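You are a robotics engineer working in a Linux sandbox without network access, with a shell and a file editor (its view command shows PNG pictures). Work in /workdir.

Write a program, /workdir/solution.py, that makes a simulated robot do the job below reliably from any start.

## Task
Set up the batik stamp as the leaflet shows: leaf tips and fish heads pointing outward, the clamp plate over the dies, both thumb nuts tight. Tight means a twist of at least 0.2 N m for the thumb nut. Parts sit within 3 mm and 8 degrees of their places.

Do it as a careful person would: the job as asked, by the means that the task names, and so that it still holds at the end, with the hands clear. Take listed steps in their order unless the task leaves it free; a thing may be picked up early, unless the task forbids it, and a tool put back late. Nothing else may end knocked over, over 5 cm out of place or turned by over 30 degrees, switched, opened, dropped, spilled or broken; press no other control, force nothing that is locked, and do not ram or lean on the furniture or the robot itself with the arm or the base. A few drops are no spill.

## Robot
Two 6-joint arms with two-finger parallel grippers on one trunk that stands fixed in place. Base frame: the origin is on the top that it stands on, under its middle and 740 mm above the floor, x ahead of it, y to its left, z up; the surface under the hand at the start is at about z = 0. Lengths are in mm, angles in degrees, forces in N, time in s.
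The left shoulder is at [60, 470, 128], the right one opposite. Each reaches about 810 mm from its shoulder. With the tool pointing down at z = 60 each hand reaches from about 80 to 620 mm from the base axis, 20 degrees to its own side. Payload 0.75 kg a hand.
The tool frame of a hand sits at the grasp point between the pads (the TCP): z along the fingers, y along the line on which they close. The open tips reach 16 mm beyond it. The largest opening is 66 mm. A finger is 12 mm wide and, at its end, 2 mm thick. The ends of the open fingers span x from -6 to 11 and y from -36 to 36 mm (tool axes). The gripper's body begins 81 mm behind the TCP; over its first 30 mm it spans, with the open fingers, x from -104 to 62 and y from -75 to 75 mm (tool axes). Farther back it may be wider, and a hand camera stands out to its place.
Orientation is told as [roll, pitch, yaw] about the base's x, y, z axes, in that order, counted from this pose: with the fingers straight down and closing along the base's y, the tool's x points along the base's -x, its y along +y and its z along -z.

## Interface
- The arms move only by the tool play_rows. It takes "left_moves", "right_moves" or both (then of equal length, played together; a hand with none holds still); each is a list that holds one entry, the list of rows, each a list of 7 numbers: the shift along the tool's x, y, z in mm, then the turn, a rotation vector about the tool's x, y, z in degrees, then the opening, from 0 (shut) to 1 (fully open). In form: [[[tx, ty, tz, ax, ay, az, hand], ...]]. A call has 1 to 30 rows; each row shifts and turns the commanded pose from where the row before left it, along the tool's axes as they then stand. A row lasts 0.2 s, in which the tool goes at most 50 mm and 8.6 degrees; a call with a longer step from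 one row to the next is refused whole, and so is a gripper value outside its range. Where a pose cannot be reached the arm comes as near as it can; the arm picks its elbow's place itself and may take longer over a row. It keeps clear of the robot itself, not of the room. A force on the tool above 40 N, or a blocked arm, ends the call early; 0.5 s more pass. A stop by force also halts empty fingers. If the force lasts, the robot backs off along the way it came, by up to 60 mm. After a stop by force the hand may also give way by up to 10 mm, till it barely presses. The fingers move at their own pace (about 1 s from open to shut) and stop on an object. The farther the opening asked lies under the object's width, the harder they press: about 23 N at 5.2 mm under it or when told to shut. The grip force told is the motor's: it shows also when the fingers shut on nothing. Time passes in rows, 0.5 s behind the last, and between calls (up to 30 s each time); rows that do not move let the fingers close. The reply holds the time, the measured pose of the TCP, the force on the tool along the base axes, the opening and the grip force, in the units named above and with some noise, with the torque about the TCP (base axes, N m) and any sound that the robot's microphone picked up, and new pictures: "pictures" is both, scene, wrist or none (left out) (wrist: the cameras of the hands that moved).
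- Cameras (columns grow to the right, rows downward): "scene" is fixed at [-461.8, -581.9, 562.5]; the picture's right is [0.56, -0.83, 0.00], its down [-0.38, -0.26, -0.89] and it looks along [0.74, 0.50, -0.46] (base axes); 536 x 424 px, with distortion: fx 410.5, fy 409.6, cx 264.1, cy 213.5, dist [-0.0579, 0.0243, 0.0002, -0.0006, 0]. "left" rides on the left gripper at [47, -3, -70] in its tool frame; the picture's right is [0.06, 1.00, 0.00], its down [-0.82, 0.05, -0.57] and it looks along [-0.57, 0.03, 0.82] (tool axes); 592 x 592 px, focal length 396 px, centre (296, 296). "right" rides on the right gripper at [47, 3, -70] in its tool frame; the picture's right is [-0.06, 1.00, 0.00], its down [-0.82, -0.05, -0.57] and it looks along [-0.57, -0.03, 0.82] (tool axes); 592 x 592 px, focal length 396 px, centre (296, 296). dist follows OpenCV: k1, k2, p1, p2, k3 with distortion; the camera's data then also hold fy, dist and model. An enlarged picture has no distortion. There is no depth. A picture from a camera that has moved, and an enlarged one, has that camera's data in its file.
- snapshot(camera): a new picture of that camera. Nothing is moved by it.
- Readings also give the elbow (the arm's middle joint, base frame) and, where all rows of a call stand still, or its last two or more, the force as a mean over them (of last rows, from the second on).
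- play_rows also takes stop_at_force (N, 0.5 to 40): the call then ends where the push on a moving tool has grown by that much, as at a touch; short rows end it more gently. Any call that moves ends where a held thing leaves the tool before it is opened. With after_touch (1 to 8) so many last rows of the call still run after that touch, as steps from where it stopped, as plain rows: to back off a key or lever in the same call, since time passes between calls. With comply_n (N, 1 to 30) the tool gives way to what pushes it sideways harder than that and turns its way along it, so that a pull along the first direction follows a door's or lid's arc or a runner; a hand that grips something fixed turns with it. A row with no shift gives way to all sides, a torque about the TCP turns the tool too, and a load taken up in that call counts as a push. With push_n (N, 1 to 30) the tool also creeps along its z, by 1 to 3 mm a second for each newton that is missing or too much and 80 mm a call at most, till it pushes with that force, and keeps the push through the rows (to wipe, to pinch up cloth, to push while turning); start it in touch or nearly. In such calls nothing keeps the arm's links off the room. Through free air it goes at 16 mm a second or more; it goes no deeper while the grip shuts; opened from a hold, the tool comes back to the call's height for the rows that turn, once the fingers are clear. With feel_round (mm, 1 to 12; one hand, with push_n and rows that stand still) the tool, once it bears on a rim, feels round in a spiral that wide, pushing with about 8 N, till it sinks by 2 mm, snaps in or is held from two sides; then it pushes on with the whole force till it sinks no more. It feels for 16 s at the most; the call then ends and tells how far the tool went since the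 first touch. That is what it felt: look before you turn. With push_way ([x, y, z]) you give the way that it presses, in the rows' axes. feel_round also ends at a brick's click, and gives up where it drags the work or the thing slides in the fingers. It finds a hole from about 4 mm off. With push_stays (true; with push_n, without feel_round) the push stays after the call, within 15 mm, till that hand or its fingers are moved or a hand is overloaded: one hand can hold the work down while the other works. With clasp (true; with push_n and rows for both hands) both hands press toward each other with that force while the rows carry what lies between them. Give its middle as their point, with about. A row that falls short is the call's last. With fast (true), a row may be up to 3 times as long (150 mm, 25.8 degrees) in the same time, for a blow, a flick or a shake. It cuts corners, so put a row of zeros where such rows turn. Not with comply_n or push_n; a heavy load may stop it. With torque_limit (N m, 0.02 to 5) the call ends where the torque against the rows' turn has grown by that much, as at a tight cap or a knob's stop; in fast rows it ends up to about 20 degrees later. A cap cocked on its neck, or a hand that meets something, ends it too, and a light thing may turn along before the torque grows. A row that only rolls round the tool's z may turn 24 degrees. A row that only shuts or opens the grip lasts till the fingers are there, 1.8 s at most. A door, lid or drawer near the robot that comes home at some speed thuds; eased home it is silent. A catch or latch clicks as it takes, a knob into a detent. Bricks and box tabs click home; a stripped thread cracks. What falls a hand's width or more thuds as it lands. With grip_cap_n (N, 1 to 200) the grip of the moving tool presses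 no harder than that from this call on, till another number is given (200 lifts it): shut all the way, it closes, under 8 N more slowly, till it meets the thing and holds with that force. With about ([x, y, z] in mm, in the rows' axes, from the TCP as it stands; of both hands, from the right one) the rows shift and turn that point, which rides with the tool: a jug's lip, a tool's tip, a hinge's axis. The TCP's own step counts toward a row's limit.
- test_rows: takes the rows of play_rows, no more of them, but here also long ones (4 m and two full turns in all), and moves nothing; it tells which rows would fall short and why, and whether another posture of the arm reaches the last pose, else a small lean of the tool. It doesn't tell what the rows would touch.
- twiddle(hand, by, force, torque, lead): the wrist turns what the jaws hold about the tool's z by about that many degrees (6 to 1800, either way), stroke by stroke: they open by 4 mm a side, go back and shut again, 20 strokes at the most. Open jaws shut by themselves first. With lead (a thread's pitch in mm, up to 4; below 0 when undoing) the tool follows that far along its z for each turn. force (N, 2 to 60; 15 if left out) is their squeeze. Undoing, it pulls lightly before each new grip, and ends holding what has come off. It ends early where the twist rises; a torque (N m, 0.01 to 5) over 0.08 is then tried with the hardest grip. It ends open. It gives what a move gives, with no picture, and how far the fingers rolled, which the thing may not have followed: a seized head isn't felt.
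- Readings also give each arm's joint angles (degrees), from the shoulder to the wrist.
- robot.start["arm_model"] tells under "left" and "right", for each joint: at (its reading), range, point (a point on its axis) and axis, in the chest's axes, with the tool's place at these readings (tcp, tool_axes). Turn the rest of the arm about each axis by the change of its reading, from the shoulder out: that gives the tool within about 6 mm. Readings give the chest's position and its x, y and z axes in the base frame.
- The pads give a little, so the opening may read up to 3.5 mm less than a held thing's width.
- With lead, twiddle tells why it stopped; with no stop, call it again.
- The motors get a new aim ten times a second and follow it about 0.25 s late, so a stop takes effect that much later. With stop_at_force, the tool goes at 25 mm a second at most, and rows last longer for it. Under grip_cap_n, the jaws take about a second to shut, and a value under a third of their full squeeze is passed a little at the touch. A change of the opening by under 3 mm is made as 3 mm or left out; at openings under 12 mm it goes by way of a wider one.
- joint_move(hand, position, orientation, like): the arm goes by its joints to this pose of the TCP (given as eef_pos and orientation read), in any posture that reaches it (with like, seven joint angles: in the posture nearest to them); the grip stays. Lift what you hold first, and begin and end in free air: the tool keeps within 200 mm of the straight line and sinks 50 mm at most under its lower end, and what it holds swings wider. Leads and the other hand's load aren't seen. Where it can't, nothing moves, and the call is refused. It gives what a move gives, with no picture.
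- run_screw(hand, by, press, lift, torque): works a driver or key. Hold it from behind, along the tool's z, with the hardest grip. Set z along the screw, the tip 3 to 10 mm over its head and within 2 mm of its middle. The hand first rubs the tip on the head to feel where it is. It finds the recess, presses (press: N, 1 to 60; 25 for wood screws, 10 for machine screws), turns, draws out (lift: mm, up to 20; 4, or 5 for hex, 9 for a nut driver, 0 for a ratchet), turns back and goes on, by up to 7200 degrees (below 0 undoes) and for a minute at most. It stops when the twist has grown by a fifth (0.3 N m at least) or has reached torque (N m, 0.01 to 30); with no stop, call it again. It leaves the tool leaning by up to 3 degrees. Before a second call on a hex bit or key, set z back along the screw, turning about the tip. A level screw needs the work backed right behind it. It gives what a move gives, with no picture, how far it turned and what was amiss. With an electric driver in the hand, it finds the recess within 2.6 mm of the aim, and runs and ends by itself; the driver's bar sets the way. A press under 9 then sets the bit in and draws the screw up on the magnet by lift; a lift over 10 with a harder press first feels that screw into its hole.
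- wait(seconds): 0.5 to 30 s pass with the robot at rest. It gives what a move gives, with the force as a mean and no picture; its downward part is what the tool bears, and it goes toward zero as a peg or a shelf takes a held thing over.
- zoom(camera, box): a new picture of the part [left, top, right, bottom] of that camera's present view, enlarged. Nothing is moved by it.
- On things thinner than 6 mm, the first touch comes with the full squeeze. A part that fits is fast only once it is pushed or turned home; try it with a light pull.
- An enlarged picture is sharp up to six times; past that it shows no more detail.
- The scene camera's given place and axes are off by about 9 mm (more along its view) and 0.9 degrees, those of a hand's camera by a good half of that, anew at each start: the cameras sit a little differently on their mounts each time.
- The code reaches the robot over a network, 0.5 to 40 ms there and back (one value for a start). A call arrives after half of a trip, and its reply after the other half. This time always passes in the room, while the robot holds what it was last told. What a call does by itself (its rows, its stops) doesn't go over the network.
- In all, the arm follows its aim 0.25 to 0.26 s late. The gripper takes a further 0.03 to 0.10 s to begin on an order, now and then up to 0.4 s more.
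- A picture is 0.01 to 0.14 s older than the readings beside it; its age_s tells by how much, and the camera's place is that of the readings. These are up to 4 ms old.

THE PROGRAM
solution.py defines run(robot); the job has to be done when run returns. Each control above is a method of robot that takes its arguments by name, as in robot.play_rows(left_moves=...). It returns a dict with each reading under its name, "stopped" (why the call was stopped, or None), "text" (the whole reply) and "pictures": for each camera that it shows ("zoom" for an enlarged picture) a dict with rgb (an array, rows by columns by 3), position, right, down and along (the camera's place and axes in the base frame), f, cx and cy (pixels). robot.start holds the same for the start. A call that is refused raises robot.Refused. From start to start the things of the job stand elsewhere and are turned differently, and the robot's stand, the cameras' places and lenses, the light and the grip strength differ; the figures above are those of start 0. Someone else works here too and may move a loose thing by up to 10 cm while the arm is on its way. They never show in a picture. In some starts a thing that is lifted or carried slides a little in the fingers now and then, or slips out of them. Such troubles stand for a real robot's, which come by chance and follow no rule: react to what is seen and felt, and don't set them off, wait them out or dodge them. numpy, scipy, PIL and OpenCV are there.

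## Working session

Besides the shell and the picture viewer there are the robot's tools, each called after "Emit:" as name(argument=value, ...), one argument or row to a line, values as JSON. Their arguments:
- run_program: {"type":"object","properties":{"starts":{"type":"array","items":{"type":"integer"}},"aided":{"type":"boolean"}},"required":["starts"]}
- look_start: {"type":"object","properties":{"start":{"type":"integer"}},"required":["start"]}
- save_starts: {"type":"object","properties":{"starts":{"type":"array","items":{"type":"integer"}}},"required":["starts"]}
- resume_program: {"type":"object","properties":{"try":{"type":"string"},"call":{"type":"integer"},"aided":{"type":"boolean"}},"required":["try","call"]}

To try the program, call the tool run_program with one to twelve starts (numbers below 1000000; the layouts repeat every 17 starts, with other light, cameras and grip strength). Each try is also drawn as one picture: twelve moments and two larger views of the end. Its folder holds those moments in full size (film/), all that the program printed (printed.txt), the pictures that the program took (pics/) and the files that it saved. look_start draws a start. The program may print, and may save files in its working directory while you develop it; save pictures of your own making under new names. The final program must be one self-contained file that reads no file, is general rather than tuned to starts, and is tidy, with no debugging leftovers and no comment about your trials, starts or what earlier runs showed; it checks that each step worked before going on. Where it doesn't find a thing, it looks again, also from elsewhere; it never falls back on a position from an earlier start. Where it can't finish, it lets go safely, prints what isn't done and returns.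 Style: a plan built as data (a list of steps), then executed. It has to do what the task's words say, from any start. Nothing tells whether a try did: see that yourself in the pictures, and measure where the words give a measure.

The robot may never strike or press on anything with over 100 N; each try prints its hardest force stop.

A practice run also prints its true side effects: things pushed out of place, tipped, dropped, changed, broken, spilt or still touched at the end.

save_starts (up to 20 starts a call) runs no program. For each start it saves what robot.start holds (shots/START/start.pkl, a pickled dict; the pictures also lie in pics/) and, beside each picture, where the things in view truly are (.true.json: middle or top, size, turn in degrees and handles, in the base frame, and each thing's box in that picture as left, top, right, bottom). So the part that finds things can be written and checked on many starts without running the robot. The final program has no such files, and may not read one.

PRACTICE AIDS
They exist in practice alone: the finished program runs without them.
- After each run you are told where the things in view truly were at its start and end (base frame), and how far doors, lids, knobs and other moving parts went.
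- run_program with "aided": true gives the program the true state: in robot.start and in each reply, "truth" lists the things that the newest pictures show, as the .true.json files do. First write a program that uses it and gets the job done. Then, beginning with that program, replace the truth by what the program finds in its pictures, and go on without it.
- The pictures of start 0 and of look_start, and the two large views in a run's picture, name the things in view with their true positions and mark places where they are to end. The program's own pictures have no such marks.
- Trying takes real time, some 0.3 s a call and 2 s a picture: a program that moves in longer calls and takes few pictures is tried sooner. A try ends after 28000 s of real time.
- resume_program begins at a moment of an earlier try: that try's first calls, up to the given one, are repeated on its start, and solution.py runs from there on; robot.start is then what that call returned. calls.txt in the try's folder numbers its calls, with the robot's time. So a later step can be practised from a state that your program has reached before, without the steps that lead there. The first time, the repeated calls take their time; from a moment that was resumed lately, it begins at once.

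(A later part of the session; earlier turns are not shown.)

Emit:
run_program(
  starts=[21,22,23,25,28,30,32,33],
  aided=true,
)

```text
start 21: the program ran to its end; ended at 134 s after 68 calls; force stops 0; side effects: none; picture: runs/013_start21/film.png
truly, at the start (base frame, mm): flower die middle [399.0, 55.0, 14.0], turned -43.0 degrees; leaf die middle [364.0, 169.0, 14.0], turned 39.0 degrees; fish die middle [452.0, -42.0, 14.0], turned -37.0 degrees; leaf die middle [114.0, -185.0, 14.0], turned 141.0 degrees; fish die middle [531.0, 237.0, 14.0], turned 149.0 degrees; fish die middle [96.0, 240.0, 14.0], turned -179.0 degrees; clamp plate middle [377.0, -396.0, 15.0], turned -80.0 degrees; thumb nut middle [50.0, -220.0, 7.0], turned -6.0 degrees; thumb nut middle [228.0, -278.0, 7.0], turned -55.0 degrees; stamp block middle [275.0, -100.0, 45.0], turned -90.0 degrees; star die middle [300.0, 236.0, 14.0], turned -80.0 degrees; star die middle [302.0, 94.0, 14.0], turned -50.0 degrees; leaflet middle [625.0, -115.0, 133.0], turned -95.0 degrees; plate rest middle [377.0, -396.0, 6.0], turned -80.0 degrees
truly, at the end (base frame, mm): flower die middle [399.0, 55.0, 14.0], turned -43.0 degrees; leaf die middle [364.0, 169.0, 14.0], turned 39.0 degrees; fish die middle [452.0, -42.0, 14.0], turned -37.0 degrees; leaf die middle [114.0, -185.0, 14.0], turned 141.0 degrees; fish die middle [531.0, 237.0, 14.0], turned 149.0 degrees; fish die middle [96.0, 240.0, 14.0], turned -179.0 degrees; clamp plate middle [377.0, -396.0, 15.0], turned -80.0 degrees; thumb nut middle [50.0, -220.0, 7.0], turned -6.0 degrees; thumb nut middle [228.0, -278.0, 7.0], turned -55.0 degrees; plate rest middle [377.0, -396.0, 6.0], turned -80.0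 degrees; star die middle [300.0, 236.0, 14.0], turned -80.0 degrees; stamp block middle [275.0, -100.0, 45.0], turned -90.0 degrees; star die middle [302.0, 94.0, 14.0], turned -50.0 degrees
survey right [ 230.1 -279.8  290.4] [-0.03 -0.   -0.08  0.05 -0.01  0.15]
survey right [ 229.9 -280.3  291. ] [ 0.05 -0.08 -0.12 -0.1   0.11  0.1 ]
survey right [ 230.2 -280.4  290.3] [-0.03  0.01 -0.07 -0.09  0.11 -0.08]
survey right [ 230.1 -280.8  290.5] [ 0.01  0.   -0.1  -0.19  0.22  0.24]
survey right [ 230.1 -280.3  290.6] [-0.06  0.06 -0.17 -0.    0.21 -0.6 ]
survey right [ 230.  -279.4  290.7] [-0.05  0.05 -0.18  0.18  0.03 -0.65]
survey left [230.1 280.5 289.7] [ 0.03  0.11 -0.03  0.08  0.2   0.25]
survey left [229.9 280.7 289.8] [ 0.01  0.01  0.03  0.1   0.16 -0.06]
survey left [229.5 279.7 289.8] [ 0.05 -0.02  0.06 -0.23 -0.02 -0.29]
survey left [230.  279.2 289.7] [-0.02 -0.02  0.08 -0.12 -0.24 -0.24]
survey left [229.5 279.8 289.8] [-0.04 -0.04  0.07 -0.1  -0.03 -0.15]
survey left [229.5 279.8 289.9] [-0.05 -0.01  0.02 -0.09  0.03 -0.16]
block right [ 255.7 -142.3  241.4] [-0.21  0.16  0.01  0.1   0.04  0.01]
block right [ 280.5 -103.7  160.6] [ 0.04 -0.23  0.32  0.19 -0.22  0.24]
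block right [ 257.6 -129.1  185. ] [-0.41 -0.11  0.15  0.06 -0.18  0.1 ]
block right [277.4 -78.  226.5] [-0.17 -0.19  0.43 -0.12 -0.2  -0.06]
block right [ 263.2 -126.7  146.8] [ 0.5   0.16 -0.45 -0.12  0.68  0.46]
block right [277.  -94.5 160.4] [-0.4   0.03 -0.01  0.01  0.2  -0.18]
block right [ 258.1 -123.6  185.4] [ 0.02 -0.04  0.24  0.08 -0.47 -0.09]
block right [294.6 -79.3 226.1] [ 0.33  0.1  -0.13  0.09  0.17 -0.02]
block right [ 282.1 -165.1  160.7] [ 0.09  0.13 -0.19  0.   -0.14 -0.15]
block right [306.5 -59.1 151.4] [-0.32 -0.25  0.39  0.1  -0.29 -0.11]
block left [256.1 -40.7 238.2] [-0.01 -0.17  0.24 -0.14 -0.37  0.14]
block left [265.6 -81.4 158.6] [ 0.13 -0.51  0.97 -0.14 -0.22  0.15]
block left [261.9 -74.1 176.4] [-0.07  0.9   0.13 -0.11  0.24  0.  ]
block left [266.5 -58.3 222.1] [-0.35 -0.39  0.95 -0.04 -0.79 -0.06]
block left [267.5 -73.8 143.3] [ 0.13  0.54 -0.35  0.01  0.27 -0.21]
block left [268.9 -74.6 162.3] [-0.37 -0.79  0.56  0.05 -0.32  0.21]
block left [262.  -69.6 179.3] [ 0.3   0.46  0.25 -0.15 -0.15  0.05]
block left [248.4 -58.4 220.8] [ 0.17  0.14 -0.18 -0.05 -0.1   0.29]
block left [276.2 -27.4 167.6] [-0.22 -0.59 -0.2   0.11 -0.11 -0.17]
block left [ 302.  -106.4  147.7] [ 0.23 -0.36  0.19 -0.06  0.1   0.03]

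start 22: the program ran to its end; ended at 134 s after 68 calls; force stops 0; side effects: none; picture: runs/013_start22/film.png
truly, at the start (base frame, mm): flower die middle [344.0, 89.0, 14.0], turned -100.0 degrees; leaf die middle [206.0, 399.0, 14.0], turned -86.0 degrees; fish die middle [328.0, 313.0, 14.0], turned 83.0 degrees; leaf die middle [55.0, 158.0, 14.0], turned -98.0 degrees; fish die middle [104.0, 240.0, 14.0], turned -79.0 degrees; leaf die middle [440.0, 335.0, 14.0], turned -99.0 degrees; fish die middle [346.0, 168.0, 14.0], turned 103.0 degrees; clamp plate middle [284.0, -276.0, 15.0], turned -89.0 degrees; thumb nut middle [36.0, -92.0, 7.0], turned 93.0 degrees; thumb nut middle [320.0, -22.0, 7.0], turned 89.0 degrees; star die middle [200.0, 336.0, 14.0], turned -80.0 degrees; plate rest middle [284.0, -276.0, 6.0], turned -89.0 degrees; star die middle [202.0, 194.0, 14.0], turned -50.0 degrees
truly, at the end (base frame, mm): flower die middle [344.0, 89.0, 14.0], turned -100.0 degrees; leaf die middle [206.0, 399.0, 14.0], turned -86.0 degrees; fish die middle [328.0, 313.0, 14.0], turned 83.0 degrees; leaf die middle [55.0, 158.0, 14.0], turned -98.0 degrees; fish die middle [104.0, 240.0, 14.0], turned -79.0 degrees; leaf die middle [440.0, 335.0, 14.0], turned -99.0 degrees; fish die middle [346.0, 168.0, 14.0], turned 103.0 degrees; clamp plate middle [284.0, -276.0, 15.0], turned -89.0 degrees; thumb nut middle [36.0, -92.0, 7.0], turned 93.0 degrees; thumb nut middle [320.0, -22.0, 7.0], turned 89.0 degrees; star die middle [200.0, 336.0, 14.0], turned -80.0 degrees; plate rest middle [284.0, -276.0, 6.0], turned -89.0 degrees; star die middle [202.0, 194.0, 14.0], turned -50.0 degrees
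survey right [ 230.4 -279.1  291.3] [ 0.01 -0.12 -0.15  0.08 -0.26 -0.11]
survey right [ 229.6 -280.1  291.3] [-0.03 -0.14 -0.13  0.1   0.07  0.16]
survey right [ 229.8 -280.1  290.8] [-0.05 -0.04 -0.12  0.09  0.11 -0.17]
survey right [ 229.7 -280.1  290.5] [-0.03 -0.   -0.1   0.09  0.15 -0.05]
survey right [ 229.6 -279.4  290.4] [-0.08  0.05 -0.12  0.31  0.07 -0.26]
survey right [ 229.7 -279.5  290.4] [-0.05  0.04 -0.11  0.23  0.06  0.06]
survey left [230.6 279.4 290.1] [ 0.24 -0.02  0.   -0.3  -0.26  0.12]
survey left [228.8 280.2 289.4] [-0.01 -0.    0.12 -0.21  0.18 -0.32]
survey left [229.7 280.5 289.8] [ 0.05 -0.03  0.06 -0.04  0.1  -0.12]
survey left [229.9 280.2 289.8] [-0.02  0.04  0.    0.04  0.09  0.03]
survey left [229.9 280.1 290. ] [ 0.08  0.1  -0.09 -0.1   0.19 -0.11]
survey left [230.5 279.5 289.8] [ 0.01  0.12 -0.07 -0.   -0.06 -0.25]
block right [166.3 -45.9 243.1] [-0.16 -0.07  0.03  0.24 -0.15 -0.24]
block right [177.6  -0.7 161.3] [ 0.44 -0.33  0.43 -0.   -0.1   0.38]
block right [167.9 -31.  183.4] [-0.34  0.41 -0.21 -0.01  0.15  0.23]
block right [168.4   9.2 229.3] [-0.38 -0.55  0.78  0.28 -0.44 -0.25]
block right [169.9 -27.8 144.8] [ 0.49  0.35 -0.22 -0.27  0.05  0.15]
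block right [174.9   4.2 162. ] [-0.42 -0.25  0.16  0.09  0.03 -0.18]
block right [167.2 -28.2 184.6] [ 0.01  0.22 -0.   -0.04 -0.16 -0.51]
block right [184.8   9.1 229.6] [ 0.29 -0.39  0.42  0.11 -0.07  0.25]
block right [177.9 -63.2 158.5] [ 0.16  0.49 -0.26 -0.    0.07  0.2 ]
block right [206.7  38.9 153.6] [-0.47 -0.73  0.86 -0.02 -0.46 -0.15]
block left [166.   45.1 243.7] [ 0.05 -0.02 -0.12 -0.19 -0.26 -0.07]
block left [174.   -5.1 162.5] [ 0.25 -0.29  0.16 -0.07 -0.14  0.21]
block left [166.2  27.8 183.9] [-0.11  0.28  0.07 -0.04 -0.2   0.02]
block left [185.8 -10.  229.3] [-0.24 -0.51  0.69 -0.05 -0.53 -0.08]
block left [169.6  27.4 144.8] [ 0.24  0.23  0.07  0.06 -0.15 -0.37]
block left [179.   -0.3 162.8] [-0.3   0.02 -0.41  0.    0.39 -0.04]
block left [166.5  31.3 183.7] [ 0.25  0.16  0.13 -0.07 -0.15 -0.13]
block left [167.3  -8.3 230.3] [ 0.18 -0.85  1.12  0.04 -0.52  0.14]
block left [179.4  64.  158.8] [-0.01  0.38 -0.15  0.1  -0.03  0.23]
block left [208.1 -36.6 153.2] [-0.27 -0.43  0.39  0.08 -0.11  0.1 ]

start 23: the program ran to its end; ended at 134 s after 68 calls; force stops 0; side effects: none; picture: runs/013_start23/film.png
truly, at the start (base frame, mm): flower die middle [152.0, 177.0, 14.0], turned 53.0 degrees; leaf die middle [214.0, 317.0, 14.0], turned -168.0 degrees; fish die middle [430.0, 60.0, 14.0], turned 6.0 degrees; leaf die middle [218.0, 200.0, 14.0], turned -87.0 degrees; fish die middle [413.0, 390.0, 14.0], turned 6.0 degrees; leaf die middle [443.0, 249.0, 14.0], turned 53.0 degrees; fish die middle [40.0, 194.0, 14.0], turned 37.0 degrees; clamp plate middle [321.0, -324.0, 15.0], turned -93.0 degrees; thumb nut middle [184.0, -346.0, 7.0], turned 178.0 degrees; thumb nut middle [405.0, -113.0, 7.0], turned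 -59.0 degrees; stamp block middle [275.0, 0.0, 45.0], turned -90.0 degrees; star die middle [302.0, 194.0, 14.0], turned -50.0 degrees; star die middle [300.0, 336.0, 14.0], turned -80.0 degrees; leaflet middle [635.0, -52.0, 133.0], turned -85.0 degrees; plate rest middle [321.0, -324.0, 6.0], turned -93.0 degrees
truly, at the end (base frame, mm): flower die middle [152.0, 177.0, 14.0], turned 53.0 degrees; leaf die middle [214.0, 317.0, 14.0], turned -168.0 degrees; fish die middle [430.0, 60.0, 14.0], turned 6.0 degrees; leaf die middle [218.0, 200.0, 14.0], turned -87.0 degrees; leaf die middle [443.0, 249.0, 14.0], turned 53.0 degrees; fish die middle [40.0, 194.0, 14.0], turned 37.0 degrees; clamp plate middle [321.0, -324.0, 15.0], turned -93.0 degrees; thumb nut middle [184.0, -346.0, 7.0], turned 178.0 degrees; thumb nut middle [405.0, -113.0, 7.0], turned -59.0 degrees; star die middle [300.0, 336.0, 14.0], turned -80.0 degrees; plate rest middle [321.0, -324.0, 6.0], turned -93.0 degrees; star die middle [302.0, 194.0, 14.0], turned -50.0 degrees
survey right [ 230.7 -279.   292. ] [ 0.06  0.21 -0.57 -0.04  0.23  0.24]
survey right [ 231.3 -279.7  290.9] [-0.02  0.11 -0.27 -0.2  -0.04  0.03]
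survey right [ 231.2 -279.6  290.8] [ 0.    0.15 -0.29 -0.19  0.01 -0.15]
survey right [ 230.9 -279.6  290.6] [ 0.04  0.12 -0.22 -0.18  0.    0.09]
survey right [ 230.8 -279.7  290.5] [-0.01  0.09 -0.18 -0.1  -0.02  0.05]
survey right [ 230.8 -279.8  290.5] [ 0.    0.12 -0.2  -0.14  0.04 -0.14]
survey left [229.6 280.4 289.8] [ 0.03 -0.06  0.09 -0.05  0.06  0.61]
survey left [229.3 280.7 289.9] [ 0.07 -0.06  0.07 -0.1   0.19  0.14]
survey left [230.1 280.2 289.8] [ 0.05 -0.02  0.06 -0.   -0.04 -0.26]
survey left [230.  280.4 289.9] [ 0.03  0.03 -0.01  0.04  0.11 -0.17]
survey left [230.  279.8 289.9] [ 0.05  0.02 -0.   -0.1  -0.02 -0.28]
survey left [230.  280.6 290. ] [ 0.01  0.03 -0.02  0.1   0.17  0.12]
block right [257.4 -43.3 242. ] [-0.05  0.26 -0.25  0.22  0.1  -0.14]
block right [277.2  -1.7 161.5] [ 0.27 -0.25  0.33  0.26  0.08  0.3 ]
block right [261.7 -30.1 182.3] [-0.47  0.03  0.61  0.2  -0.51  0.17]
block right [263.1  -2.6 229.1] [-0.25 -0.78  1.3   0.12 -0.78 -0.29]
block right [264.7 -28.2 142.8] [ 0.36  0.31  0.15 -0.19 -0.18  0.06]
block right [275.    4.1 162.8] [-0.24 -0.57  0.63  0.07 -0.34  0.08]
block right [262.9 -24.5 184.8] [ 0.05  0.55 -0.49 -0.11  0.08  0.04]
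block right [276.3 -18.6 230.3] [ 0.24 -0.32  0.12 -0.07 -0.02  0.17]
block right [278.6 -64.6 157.1] [ 0.17  0.47  0.01  0.1  -0.18  0.01]
block right [300.6  32.7 153.6] [-0.1  -0.88  1.16 -0.06 -0.71  0.06]
block left [258.4  42.8 242.5] [ 0.05 -0.05  0.19 -0.   -0.44  0.01]
block left [275.1  -4.1 162.5] [ 0.35 -0.47  0.53 -0.09 -0.11  0.  ]
block left [260.9  24.9 183.5] [-0.11  0.66 -0.47 -0.07  0.24  0.19]
block left [273.8  17.7 229.4] [-0.44 -0.47  0.56  0.08 -0.4  -0.39]
block left [265.5  26.3 144.6] [ 0.34  0.28  0.03  0.08  0.03 -0.26]
block left [277.5   1.8 163.3] [-0.39 -0.8   0.94 -0.07 -0.45 -0.13]
block left [261.9  29.5 182.1] [ 0.38  0.43 -0.   -0.18 -0.09 -0.05]
block left [263.4   3.5 231.2] [ 0.18 -0.74  0.82 -0.02 -0.32  0.33]
block left [279.2  64.7 158.3] [-0.14  0.16  0.28  0.   -0.34  0.3 ]
block left [308.9 -29.2 155.3] [ 0.17 -0.51  0.17  0.03 -0.32 -0.36]

start 25: the program ran to its end; ended at 133 s after 68 calls; force stops 0; side effects: none; picture: runs/013_start25/film.png
truly, at the start (base frame, mm): flower die middle [289.0, 173.0, 14.0], turned -71.0 degrees; leaf die middle [155.0, 172.0, 14.0], turned -71.0 degrees; fish die middle [322.0, -174.0, 14.0], turned -100.0 degrees; leaf die middle [306.0, 63.0, 14.0], turned -62.0 degrees; fish die middle [368.0, -69.0, 14.0], turned 95.0 degrees; leaf die middle [386.0, 307.0, 14.0], turned -110.0 degrees; fish die middle [32.0, 294.0, 14.0], turned -157.0 degrees; clamp plate middle [243.0, -399.0, 15.0], turned -93.0 degrees; thumb nut middle [91.0, -293.0, 7.0], turned 12.0 degrees; thumb nut middle [373.0, -286.0, 7.0], turned -73.0 degrees; stamp block middle [175.0, -100.0, 45.0], turned -90.0 degrees; star die middle [202.0, 94.0, 14.0], turned -50.0 degrees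; leaflet middle [528.0, -12.0, 133.0], turned -97.0 degrees; star die middle [200.0, 236.0, 14.0], turned -80.0 degrees; plate rest middle [243.0, -399.0, 6.0], turned -93.0 degrees
truly, at the end (base frame, mm): flower die middle [289.0, 173.0, 14.0], turned -71.0 degrees; leaf die middle [155.0, 172.0, 14.0], turned -71.0 degrees; fish die middle [322.0, -174.0, 14.0], turned -100.0 degrees; leaf die middle [306.0, 63.0, 14.0], turned -62.0 degrees; fish die middle [368.0, -69.0, 14.0], turned 95.0 degrees; fish die middle [32.0, 294.0, 14.0], turned -157.0 degrees; clamp plate middle [243.0, -399.0, 15.0], turned -93.0 degrees; thumb nut middle [91.0, -293.0, 7.0], turned 12.0 degrees; thumb nut middle [373.0, -286.0, 7.0], turned -73.0 degrees; plate rest middle [243.0, -399.0, 6.0], turned -93.0 degrees; star die middle [200.0, 236.0, 14.0], turned -80.0 degrees; stamp block middle [175.0, -100.0, 45.0], turned -90.0 degrees; star die middle [202.0, 94.0, 14.0], turned -50.0 degrees
survey right [ 229.8 -278.9  289.7] [ 0.33  0.05  0.01 -0.18 -0.16  0.28]
survey right [ 230.2 -280.9  289.8] [-0.09  0.02  0.02 -0.1   0.16 -0.03]
survey right [ 230.1 -280.4  290. ] [-0.05  0.05 -0.04 -0.04  0.13 -0.17]
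survey right [ 230.2 -280.1  290.2] [-0.05  0.02 -0.05  0.    0.04 -0.37]
survey right [ 230.2 -280.4  290.3] [ 0.06 -0.02 -0.04 -0.2   0.06  0.31]
survey right [ 229.9 -279.9  290.2] [-0.04 -0.02 -0.02  0.09 -0.01 -0.74]
survey left [229.2 278.5 290.4] [-0.41  0.3  -0.34  0.07  0.31 -0.11]
survey left [230.  278.7 290.3] [-0.19  0.25 -0.28 -0.    0.12 -0.2 ]
survey left [230.3 278.9 290.2] [-0.18  0.16 -0.18  0.09 -0.03 -0.28]
survey left [230.3 279.2 290.2] [-0.14  0.19 -0.2   0.09  0.06 -0.13]
survey left [230.5 279.5 290. ] [-0.07  0.19 -0.17  0.1   0.07 -0.16]
survey left [230.5 279.4 290. ] [-0.11  0.17 -0.15  0.14  0.02 -0.5 ]
block right [ 164.1 -144.1  239.5] [-0.19  0.32  0.2   0.14 -0.22 -0.27]
block right [ 180.1 -101.8  161.2] [ 0.18 -0.42  0.41  0.14 -0.02 -0.01]
block right [ 165.4 -131.6  186.5] [-0.43 -0.17 -0.08  0.25  0.03 -0.37]
block right [173.8 -76.  226.9] [-0.26  0.05 -0.1   0.03  0.05 -0.43]
block right [ 169.7 -128.6  146.2] [ 0.49 -0.08  0.07 -0.55  0.05  0.89]
block right [172.8 -93.7 161.2] [-0.16 -0.16  0.07 -0.02 -0.13 -0.12]
block right [ 164.4 -127.3  185.3] [ 0.06  0.23 -0.15  0.06 -0.15 -0.31]
block right [190.8 -78.1 225.5] [ 0.12 -0.24  0.48 -0.03 -0.34  0.26]
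block right [ 177.9 -163.6  159.1] [ 0.34  0.05  0.21 -0.1  -0.25  0.2 ]
block right [206.7 -57.2 153.4] [-0.51  0.14 -0.63  0.07  0.42 -0.3 ]
block left [169.1 -53.6 244.7] [ 0.2   0.41 -1.12 -0.15  0.51  0.26]
block left [172.  -88.8 162.5] [ 0.31 -0.04 -0.34 -0.03  0.14  0.2 ]
block left [168.7 -70.9 180.3] [-0.03  0.14  0.88  0.08 -0.67 -0.12]
block left [176.3 -68.1 229.8] [-0.38 -0.28 -0.23  0.07  0.33 -0.36]
block left [171.1 -71.1 141.6] [ 0.28  0.44  0.1   0.    0.04 -0.3 ]
block left [174.1 -83.8 162.6] [-0.32 -0.56  0.46 -0.08 -0.32 -0.12]
block left [169.9 -68.4 180.6] [ 0.45  0.3   0.42 -0.1  -0.3  -0.08]
block left [158.5 -68.3 230.4] [ 0.19 -0.3  -0.43 -0.01  0.26  0.35]
block left [174.1 -35.3 162.4] [-0.45 -0.31  0.24 -0.   -0.13 -0.02]
block left [ 202.9 -117.   151. ] [-0.2   0.08 -0.67 -0.09  0.39 -0.32]

start 28: the program ran to its end; ended at 131 s after 68 calls; force stops 0; side effects: none; picture: runs/013_start28/film.png
truly, at the start (base frame, mm): flower die middle [393.0, -110.0, 14.0], turned 111.0 degrees; leaf die middle [345.0, 271.0, 14.0], turned 51.0 degrees; fish die middle [90.0, -97.0, 14.0], turned -57.0 degrees; leaf die middle [99.0, 269.0, 14.0], turned 58.0 degrees; fish die middle [152.0, 147.0, 14.0], turned 79.0 degrees; leaf die middle [347.0, 150.0, 14.0], turned -13.0 degrees; fish die middle [179.0, 285.0, 14.0], turned 45.0 degrees; clamp plate middle [297.0, -387.0, 15.0], turned -107.0 degrees; thumb nut middle [133.0, -215.0, 7.0], turned -131.0 degrees; thumb nut middle [59.0, -349.0, 7.0], turned 31.0 degrees; stamp block middle [225.0, -50.0, 45.0], turned -90.0 degrees; star die middle [252.0, 144.0, 14.0], turned -50.0 degrees; leaflet middle [548.0, -50.0, 133.0], turned -91.0 degrees; star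 die middle [250.0, 286.0, 14.0], turned -80.0 degrees; plate rest middle [297.0, -387.0, 6.0], turned -107.0 degrees
truly, at the end (base frame, mm): flower die middle [393.0, -110.0, 14.0], turned 111.0 degrees; leaf die middle [345.0, 271.0, 14.0], turned 51.0 degrees; fish die middle [90.0, -97.0, 14.0], turned -57.0 degrees; leaf die middle [99.0, 269.0, 14.0], turned 58.0 degrees; fish die middle [152.0, 147.0, 14.0], turned 79.0 degrees; leaf die middle [347.0, 150.0, 14.0], turned -13.0 degrees; fish die middle [179.0, 285.0, 14.0], turned 45.0 degrees; clamp plate middle [297.0, -387.0, 15.0], turned -107.0 degrees; thumb nut middle [133.0, -215.0, 7.0], turned -131.0 degrees; thumb nut middle [59.0, -349.0, 7.0], turned 31.0 degrees; plate rest middle [297.0, -387.0, 6.0], turned -107.0 degrees; star die middle [250.0, 286.0, 14.0], turned -80.0 degrees; star die middle [252.0, 144.0, 14.0], turned -50.0 degrees; stamp block middle [225.0, -50.0, 45.0], turned -90.0 degrees
survey right [ 228.5 -280.1  290.5] [ 0.13 -0.2   0.08  0.14  0.09  0.01]
survey right [ 230.1 -280.4  290.5] [ 0.   -0.09 -0.02 -0.1   0.01 -0.47]
survey right [ 230.4 -279.7  289.8] [-0.05 -0.    0.04  0.04 -0.18  0.11]
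survey right [ 230.4 -279.7  289.8] [-0.06  0.03  0.02  0.05 -0.13 -0.4 ]
survey right [ 230.3 -279.8  289.9] [-0.1   0.06 -0.03  0.1  -0.03 -0.23]
survey right [ 230.7 -279.3  289.4] [-0.12  0.18 -0.04  0.14 -0.1  -0.14]
survey left [229.9 280.4 290.8] [-0.13 -0.03 -0.13  0.23  0.17  0.04]
survey left [230.3 280.4 290.7] [ 0.03 -0.06 -0.09  0.1   0.04 -0.03]
survey left [230.4 280.2 290. ] [ 0.06  0.08 -0.07  0.05  0.08 -0.01]
survey left [230.4 280.1 290. ] [ 0.01  0.07 -0.06  0.09  0.04 -0.35]
survey left [230.3 278.9 290.2] [-0.04  0.07 -0.1  -0.1  -0.17  0.37]
survey left [230.1 280.7 290.1] [ 0.07  0.12 -0.12  0.06  0.31 -0.09]
block right [213.2 -95.4 242.2] [-0.37  0.2  -0.21  0.06  0.02 -0.34]
block right [230.  -52.  161.2] [ 0.05 -0.11  0.05  0.19 -0.06  0.06]
block right [211.7 -79.4 184.4] [-0.3   0.08  0.09  0.09 -0.25  0.29]
block right [222.4 -27.2 225.9] [-0.16 -0.5   1.1   0.1  -0.6   0.09]
block right [218.8 -78.8 144.6] [ 0.01  0.39 -0.34  0.37  0.26 -0.7 ]
block right [224.9 -44.6 161.2] [-0.16 -0.23  0.24  0.04 -0.14 -0.13]
block right [214.3 -75.7 186.4] [-0.16  0.26 -0.36  0.12  0.25 -0.33]
block right [243.2 -27.8 226.8] [ 0.24 -0.09  0.05 -0.05  0.05  0.26]
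block right [ 228.8 -115.5  160.2] [ 0.3   0.17 -0.14 -0.1   0.18  0.35]
block right [257.4  -9.9 152.3] [-0.42 -0.07 -0.07  0.08  0.08 -0.42]
block left [213.8  -4.  242.7] [ 0.05 -0.32  0.55 -0.09 -0.42 -0.04]
block left [222.  -47.9 163.2] [ 0.18 -0.17 -0.11  0.04  0.22 -0.11]
block left [213.9 -23.4 184.2] [-0.08  0.42 -0.27  0.03  0.14 -0.24]
block left [227.2 -31.7 230.2] [-0.21 -0.85  1.12 -0.06 -0.56 -0.13]
block left [219.  -23.7 145. ] [ 0.31  0.47 -0.41 -0.18  0.44  0.03]
block left [226.3 -40.5 160.6] [-0.28 -0.29  0.5  -0.12 -0.22  0.02]
block left [214.5 -18.8 182.5] [ 0.28  0.23  0.17 -0.06 -0.27 -0.16]
block left [211.3 -32.4 229.1] [ 0.4   0.13 -0.55 -0.18  0.38 -0.11]
block left [228.2  12.5 157.4] [-0.32  0.41  0.   -0.   -0.41  0.12]
block left [259.5 -71.7 153.2] [ 0.27 -0.12 -0.39  0.13  0.26 -0.26]

start 30: the program ran to its end; ended at 134 s after 68 calls; force stops 0; side effects: none; picture: runs/013_start30/film.png
truly, at the start (base frame, mm): flower die middle [324.0, 225.0, 14.0], turned 22.0 degrees; leaf die middle [326.0, 130.0, 14.0], turned 52.0 degrees; fish die middle [312.0, 436.0, 14.0], turned -118.0 degrees; leaf die middle [-75.0, 316.0, 14.0], turned -177.0 degrees; fish die middle [235.0, 405.0, 14.0], turned 108.0 degrees; leaf die middle [69.0, 199.0, 14.0], turned 35.0 degrees; fish die middle [328.0, -19.0, 14.0], turned 166.0 degrees; clamp plate middle [271.0, -272.0, 15.0], turned -80.0 degrees; thumb nut middle [16.0, -238.0, 7.0], turned 25.0 degrees; star die middle [200.0, 336.0, 14.0], turned -80.0 degrees; plate rest middle [271.0, -272.0, 6.0], turned -80.0 degrees
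truly, at the end (base frame, mm): flower die middle [324.0, 225.0, 14.0], turned 22.0 degrees; leaf die middle [326.0, 130.0, 14.0], turned 52.0 degrees; fish die middle [312.0, 436.0, 14.0], turned -118.0 degrees; leaf die middle [-75.0, 316.0, 14.0], turned -177.0 degrees; fish die middle [235.0, 405.0, 14.0], turned 108.0 degrees; leaf die middle [69.0, 199.0, 14.0], turned 35.0 degrees; fish die middle [328.0, -19.0, 14.0], turned 166.0 degrees; clamp plate middle [271.0, -272.0, 15.0], turned -80.0 degrees; thumb nut middle [16.0, -238.0, 7.0], turned 25.0 degrees; star die middle [200.0, 336.0, 14.0], turned -80.0 degrees; plate rest middle [271.0, -272.0, 6.0], turned -80.0 degrees
survey right [ 230.  -279.1  291. ] [ 0.09 -0.04 -0.16  0.06 -0.11  0.31]
survey right [ 229.1 -279.2  290.4] [ 0.04 -0.05 -0.03  0.31 -0.01 -0.19]
survey right [ 229.2 -279.2  290. ] [ 0.04  0.06 -0.05  0.28  0.07 -0.2 ]
survey right [ 229.4 -280.   289.9] [ 0.11  0.07 -0.04 -0.01  0.19  0.02]
survey right [ 230.5 -279.2  289.8] [ 0.04  0.1  -0.05 -0.   -0.15  0.15]
survey right [ 230.1 -279.7  289.8] [-0.01  0.1  -0.05  0.05  0.03  0.01]
survey left [230.3 279.  288.7] [ 0.08  0.26  0.03 -0.24 -0.08  0.19]
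survey left [230.  279.5 288.7] [ 0.08  0.21  0.07 -0.2   0.02  0.19]
survey left [230.  280.2 288.9] [ 0.09  0.11  0.12 -0.07  0.04 -0.08]
survey left [230.7 280.3 289.2] [ 0.24  0.13  0.05 -0.1   0.   -0.03]
survey left [230.5 279.9 289.5] [ 0.15  0.06  0.05 -0.1  -0.1   0.28]
survey left [231.2 279.4 289.5] [ 0.05  0.04  0.07  0.08 -0.38 -0.18]
block right [164.8 -45.3 242.3] [ 0.12  0.06  0.03  0.12 -0.09 -0.13]
block right [178.9  -0.  162. ] [ 0.24 -0.26  0.23  0.24 -0.17  0.19]
block right [167.6 -31.7 183.8] [-0.44  0.14  0.17  0.28 -0.25  0.11]
block right [167.9   9.4 229. ] [-0.23 -0.34  0.52  0.11 -0.26 -0.03]
block right [170.9 -28.7 144.6] [ 0.37  0.25 -0.01 -0.26 -0.07  0.15]
block right [174.4   5.1 161.9] [-0.36 -0.24  0.21  0.12 -0.16 -0.21]
block right [167.5 -28.8 185.5] [-0.03  0.22 -0.17 -0.14  0.16  0.41]
block right [184.2  10.4 228.6] [ 0.44 -0.34  0.56 -0.09 -0.4   0.06]
block right [177.9 -63.2 158.9] [ 0.13  0.3  -0.03  0.1  -0.17 -0.02]
block right [205.5  40.  153.5] [-0.31 -0.4   0.36 -0.02 -0.06 -0.28]
block left [165.1  47.4 243.8] [-0.06 -0.53  0.61 -0.06 -0.57  0.3 ]
block left [173.2  -5.2 162.7] [ 0.09 -0.25  0.11  0.02 -0.09 -0.25]
block left [165.1  27.8 184.7] [-0.23  0.16  0.16 -0.12 -0.23  0.03]
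block left [186.1  -9.5 231.8] [-0.25 -0.47  0.18  0.04 -0.09 -0.18]
block left [169.6  28.8 145. ] [ 0.32  0.21 -0.01 -0.11  0.29 -0.15]
block left [178.4   0.4 161.8] [-0.37 -0.27  0.31  0.12 -0.23 -0.22]
block left [167.1  30.3 184.1] [ 0.32  0.44 -0.28 -0.08  0.12 -0.15]
block left [168.3  -9.4 230.7] [ 0.28 -0.51  0.51  0.07 -0.35  0.34]
block left [177.5  64.3 157.2] [-0.2   0.4   0.2   0.   -0.3   0.25]
block left [207.5 -37.8 154.7] [-0.32 -0.07 -0.45 -0.04  0.41 -0.14]

start 32: the program ran to its end; ended at 133 s after 68 calls; force stops 0; side effects: none; picture: runs/013_start32/film.png
truly, at the start (base frame, mm): leaf die middle [350.0, 207.0, 14.0], turned -40.0 degrees; fish die middle [362.0, 92.0, 14.0], turned 158.0 degrees; leaf die middle [372.0, -57.0, 14.0], turned 72.0 degrees; fish die middle [404.0, 286.0, 14.0], turned -159.0 degrees; leaf die middle [245.0, 411.0, 14.0], turned -129.0 degrees; fish die middle [381.0, 6.0, 14.0], turned 90.0 degrees; clamp plate middle [324.0, -370.0, 15.0], turned -113.0 degrees; thumb nut middle [360.0, -156.0, 7.0], turned -29.0 degrees; thumb nut middle [86.0, -142.0, 7.0], turned -122.0 degrees; stamp block middle [225.0, -50.0, 45.0], turned -90.0 degrees; star die middle [252.0, 144.0, 14.0], turned -50.0 degrees; star die middle [250.0, 286.0, 14.0], turned -80.0 degrees; leaflet middle [572.0, 40.0, 133.0], turned -89.0 degrees; plate rest middle [324.0, -370.0, 6.0], turned -113.0 degrees
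truly, at the end (base frame, mm): leaf die middle [350.0, 207.0, 14.0], turned -40.0 degrees; fish die middle [362.0, 92.0, 14.0], turned 158.0 degrees; leaf die middle [372.0, -57.0, 14.0], turned 72.0 degrees; fish die middle [404.0, 286.0, 14.0], turned -159.0 degrees; leaf die middle [245.0, 411.0, 14.0], turned -129.0 degrees; fish die middle [381.0, 6.0, 14.0], turned 90.0 degrees; clamp plate middle [324.0, -370.0, 15.0], turned -113.0 degrees; thumb nut middle [360.0, -156.0, 7.0], turned -29.0 degrees; thumb nut middle [86.0, -142.0, 7.0], turned -122.0 degrees; plate rest middle [324.0, -370.0, 6.0], turned -113.0 degrees; star die middle [250.0, 286.0, 14.0], turned -80.0 degrees; star die middle [252.0, 144.0, 14.0], turned -50.0 degrees; stamp block middle [225.0, -50.0, 45.0], turned -90.0 degrees
survey right [ 229.8 -278.6  290.2] [ 0.32  0.29 -0.29 -0.1   0.18  0.28]
survey right [ 230.2 -279.2  290.1] [ 0.09  0.14 -0.14 -0.    0.   -0.53]
survey right [ 230.2 -279.2  290.1] [ 0.09  0.14 -0.14  0.    0.   -0.03]
survey right [ 230.4 -279.2  290. ] [ 0.01  0.1  -0.09  0.05 -0.1   0.  ]
survey right [ 230.3 -280.5  290.2] [-0.05  0.1  -0.13 -0.1   0.22 -0.29]
survey right [ 230.6 -280.5  290.2] [-0.04  0.08 -0.11 -0.18  0.13  0.11]
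survey left [228.9 279.4 290.4] [-0.35 -0.15  0.05  0.1  -0.08 -0.01]
survey left [229.  281.  290.2] [-0.02 -0.06  0.01 -0.    0.35 -0.5 ]
survey left [229.4 281.  290.5] [-0.03 -0.08 -0.03  0.1   0.28 -0.09]
survey left [230.  279.9 290.1] [ 0.09  0.04 -0.05 -0.14  0.05  0.19]
survey left [230.3 280.  290.2] [ 0.05  0.04 -0.08  0.    0.03  0.07]
survey left [231.2 280.1 290.3] [ 0.01  0.05 -0.1   0.27 -0.1  -0.42]
block right [210.6 -94.6 244.2] [-0.11  0.05 -0.38  0.06  0.13  0.23]
block right [230.5 -50.9 162.2] [ 0.09 -0.13 -0.09 -0.07 -0.05  0.35]
block right [212.8 -79.  185.1] [-0.34  0.31 -0.35  0.08  0.32  0.13]
block right [223.6 -26.5 228.3] [-0.28 -0.36  0.36  0.16 -0.12 -0.1 ]
block right [215.7 -78.9 144.5] [ 0.37  0.08  0.13  0.1  -0.06 -0.48]
block right [226.1 -44.8 161.5] [-0.29 -0.05 -0.09 -0.1  -0.04 -0.14]
block right [212.1 -76.  184.6] [ 0.29  0.24 -0.01 -0.09 -0.02  0.21]
block right [241.8 -28.5 226.9] [ 0.35 -0.83  1.31  0.06 -0.97  0.33]
block right [ 227.9 -115.3  158.8] [ 0.3   0.13  0.19 -0.1  -0.22  0.38]
block right [257.  -10.6 152.8] [-0.5  -0.21  0.07  0.12 -0.01 -0.3 ]
block left [212.6  -6.  242.8] [-0.04  0.04 -0.04 -0.25 -0.2   0.25]
block left [222.1 -47.1 161.8] [ 0.3  -0.31  0.4  -0.1  -0.11 -0.1 ]
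block left [213.7 -22.5 182.6] [-0.02  0.41 -0.   -0.19  0.03  0.14]
block left [227.8 -31.3 229.5] [-0.14 -0.7   0.97 -0.02 -0.47 -0.27]
block left [218.3 -23.5 144.6] [ 0.32  0.3  -0.01 -0.25 -0.01  0.22]
block left [226.5 -41.1 162.5] [-0.32 -0.25  0.07  0.    0.12 -0.42]
block left [213.6 -19.  182.6] [ 0.2   0.27  0.08 -0.26 -0.09  0.01]
block left [209.9 -31.3 230.6] [ 0.22 -0.46  0.19 -0.06  0.15 -0.07]
block left [228.1  13.3 156.9] [-0.25  0.36  0.17  0.   -0.34  0.08]
block left [257.5 -71.4 153.8] [ 0.09 -0.56  0.3   0.2  -0.08 -0.33]

start 33: the program ran to its end; ended at 132 s after 68 calls; force stops 0; side effects: none; picture: runs/013_start33/film.png
truly, at the start (base frame, mm): flower die middle [99.0, 314.0, 14.0], turned -38.0 degrees; leaf die middle [370.0, 148.0, 14.0], turned -84.0 degrees; fish die middle [102.0, -168.0, 14.0], turned 89.0 degrees; leaf die middle [115.0, 23.0, 14.0], turned 90.0 degrees; fish die middle [223.0, 320.0, 14.0], turned -152.0 degrees; leaf die middle [463.0, 127.0, 14.0], turned 70.0 degrees; fish die middle [462.0, 204.0, 14.0], turned 64.0 degrees; clamp plate middle [332.0, -441.0, 15.0], turned -108.0 degrees; thumb nut middle [411.0, -250.0, 7.0], turned -118.0 degrees; thumb nut middle [172.0, -257.0, 7.0], turned -109.0 degrees; stamp block middle [275.0, -100.0, 45.0], turned -90.0 degrees; star die middle [300.0, 236.0, 14.0], turned -80.0 degrees; star die middle [302.0, 94.0, 14.0], turned -50.0 degrees; leaflet middle [614.0, -104.0, 133.0], turned -94.0 degrees; plate rest middle [332.0, -441.0, 6.0], turned -108.0 degrees
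truly, at the end (base frame, mm): flower die middle [99.0, 314.0, 14.0], turned -38.0 degrees; fish die middle [102.0, -168.0, 14.0], turned 89.0 degrees; leaf die middle [115.0, 23.0, 14.0], turned 90.0 degrees; fish die middle [223.0, 320.0, 14.0], turned -152.0 degrees; leaf die middle [463.0, 127.0, 14.0], turned 70.0 degrees; clamp plate middle [332.0, -441.0, 15.0], turned -108.0 degrees; thumb nut middle [411.0, -250.0, 7.0], turned -118.0 degrees; plate rest middle [332.0, -441.0, 6.0], turned -108.0 degrees; star die middle [300.0, 236.0, 14.0], turned -80.0 degrees; stamp block middle [275.0, -100.0, 45.0], turned -90.0 degrees; star die middle [302.0, 94.0, 14.0], turned -50.0 degrees
survey right [ 231.6 -278.7  289.8] [-0.14  0.4  -0.31  0.09 -0.04 -0.06]
survey right [ 230.6 -279.1  289.7] [-0.04  0.19 -0.1   0.1  -0.08 -0.06]
survey right [ 230.5 -280.1  289.8] [-0.    0.16 -0.1  -0.13  0.13 -0.06]
survey right [ 229.8 -279.5  289.9] [ 0.19  0.15 -0.11 -0.1   0.13  0.13]
survey right [ 229.7 -279.2  289.9] [ 0.17  0.2  -0.15  0.    0.15  0.14]
survey right [ 229.7 -279.3  290. ] [ 0.14  0.2  -0.18  0.01  0.2   0.01]
survey left [230.1 280.1 290.4] [ 0.07  0.07 -0.14 -0.05  0.16  0.24]
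survey left [230.1 281.1 290.8] [ 0.02 -0.11 -0.06  0.2   0.17 -0.16]
survey left [228.7 279.5 290.9] [-0.19 -0.08 -0.11 -0.14  0.15  0.06]
survey left [230.3 279.9 290.6] [-0.    0.02 -0.13  0.05  0.03 -0.12]
survey left [230.  280.1 290.7] [ 0.01  0.01 -0.15  0.    0.13  0.19]
survey left [230.5 280.3 290.7] [-0.05  0.04 -0.17  0.23  0.12 -0.23]
block right [ 254.7 -142.5  243. ] [-0.05 -0.03 -0.07  0.06  0.01 -0.31]
block right [ 278.7 -102.6  159.7] [ 0.34 -0.02  0.19 -0.   -0.17  0.28]
block right [ 255.9 -127.1  184.1] [-0.14  0.18 -0.04  0.07  0.    0.13]
block right [276.1 -77.5 227.7] [-0.15 -0.3   0.35  0.05 -0.15 -0.12]
block right [ 264.8 -128.1  144.8] [ 0.1   0.23 -0.13  0.15  0.11 -0.3 ]
block right [276.2 -93.7 161.4] [-0.16 -0.21  0.14 -0.01 -0.15 -0.32]
block right [ 259.4 -123.2  185.3] [ 0.01  0.2  -0.04 -0.1  -0.16 -0.  ]
block right [295.9 -80.5 226.6] [ 0.31 -0.4   0.54 -0.19 -0.37  0.42]
block right [ 281.9 -166.2  159.8] [-0.    0.36 -0.31  0.1   0.16 -0.06]
block right [304.8 -57.9 152.3] [-0.01 -0.14  0.03  0.08 -0.04  0.11]
block left [254.7 -41.  237.6] [-0.09 -0.25  0.54 -0.21 -0.38  0.05]
block left [266.6 -82.5 158.9] [ 0.21 -0.24  0.51 -0.04 -0.24 -0.2 ]
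block left [262.5 -73.5 177.3] [ 0.01  0.64  0.5  -0.11 -0.21  0.21]
block left [267.1 -57.6 222.4] [-0.23  0.31 -0.42 -0.01  0.38 -0.18]
block left [267.5 -74.7 143.8] [ 0.29  0.52 -0.29 -0.45  0.01  0.21]
block left [271.3 -74.5 162.9] [-0.06 -0.5  -0.03 -0.29  0.18  0.17]
block left [263.1 -69.  178.1] [ 0.33  0.67  0.11 -0.08 -0.   -0.01]
block left [248.5 -57.4 221.2] [ 0.11  0.02 -0.02  0.05  0.06 -0.17]
block left [275.8 -27.7 168.8] [-0.23 -0.8   0.    0.1  -0.2  -0.08]
block left [ 301.6 -108.   149.2] [ 0.18 -0.25 -0.15 -0.17  0.19 -0.25]
```

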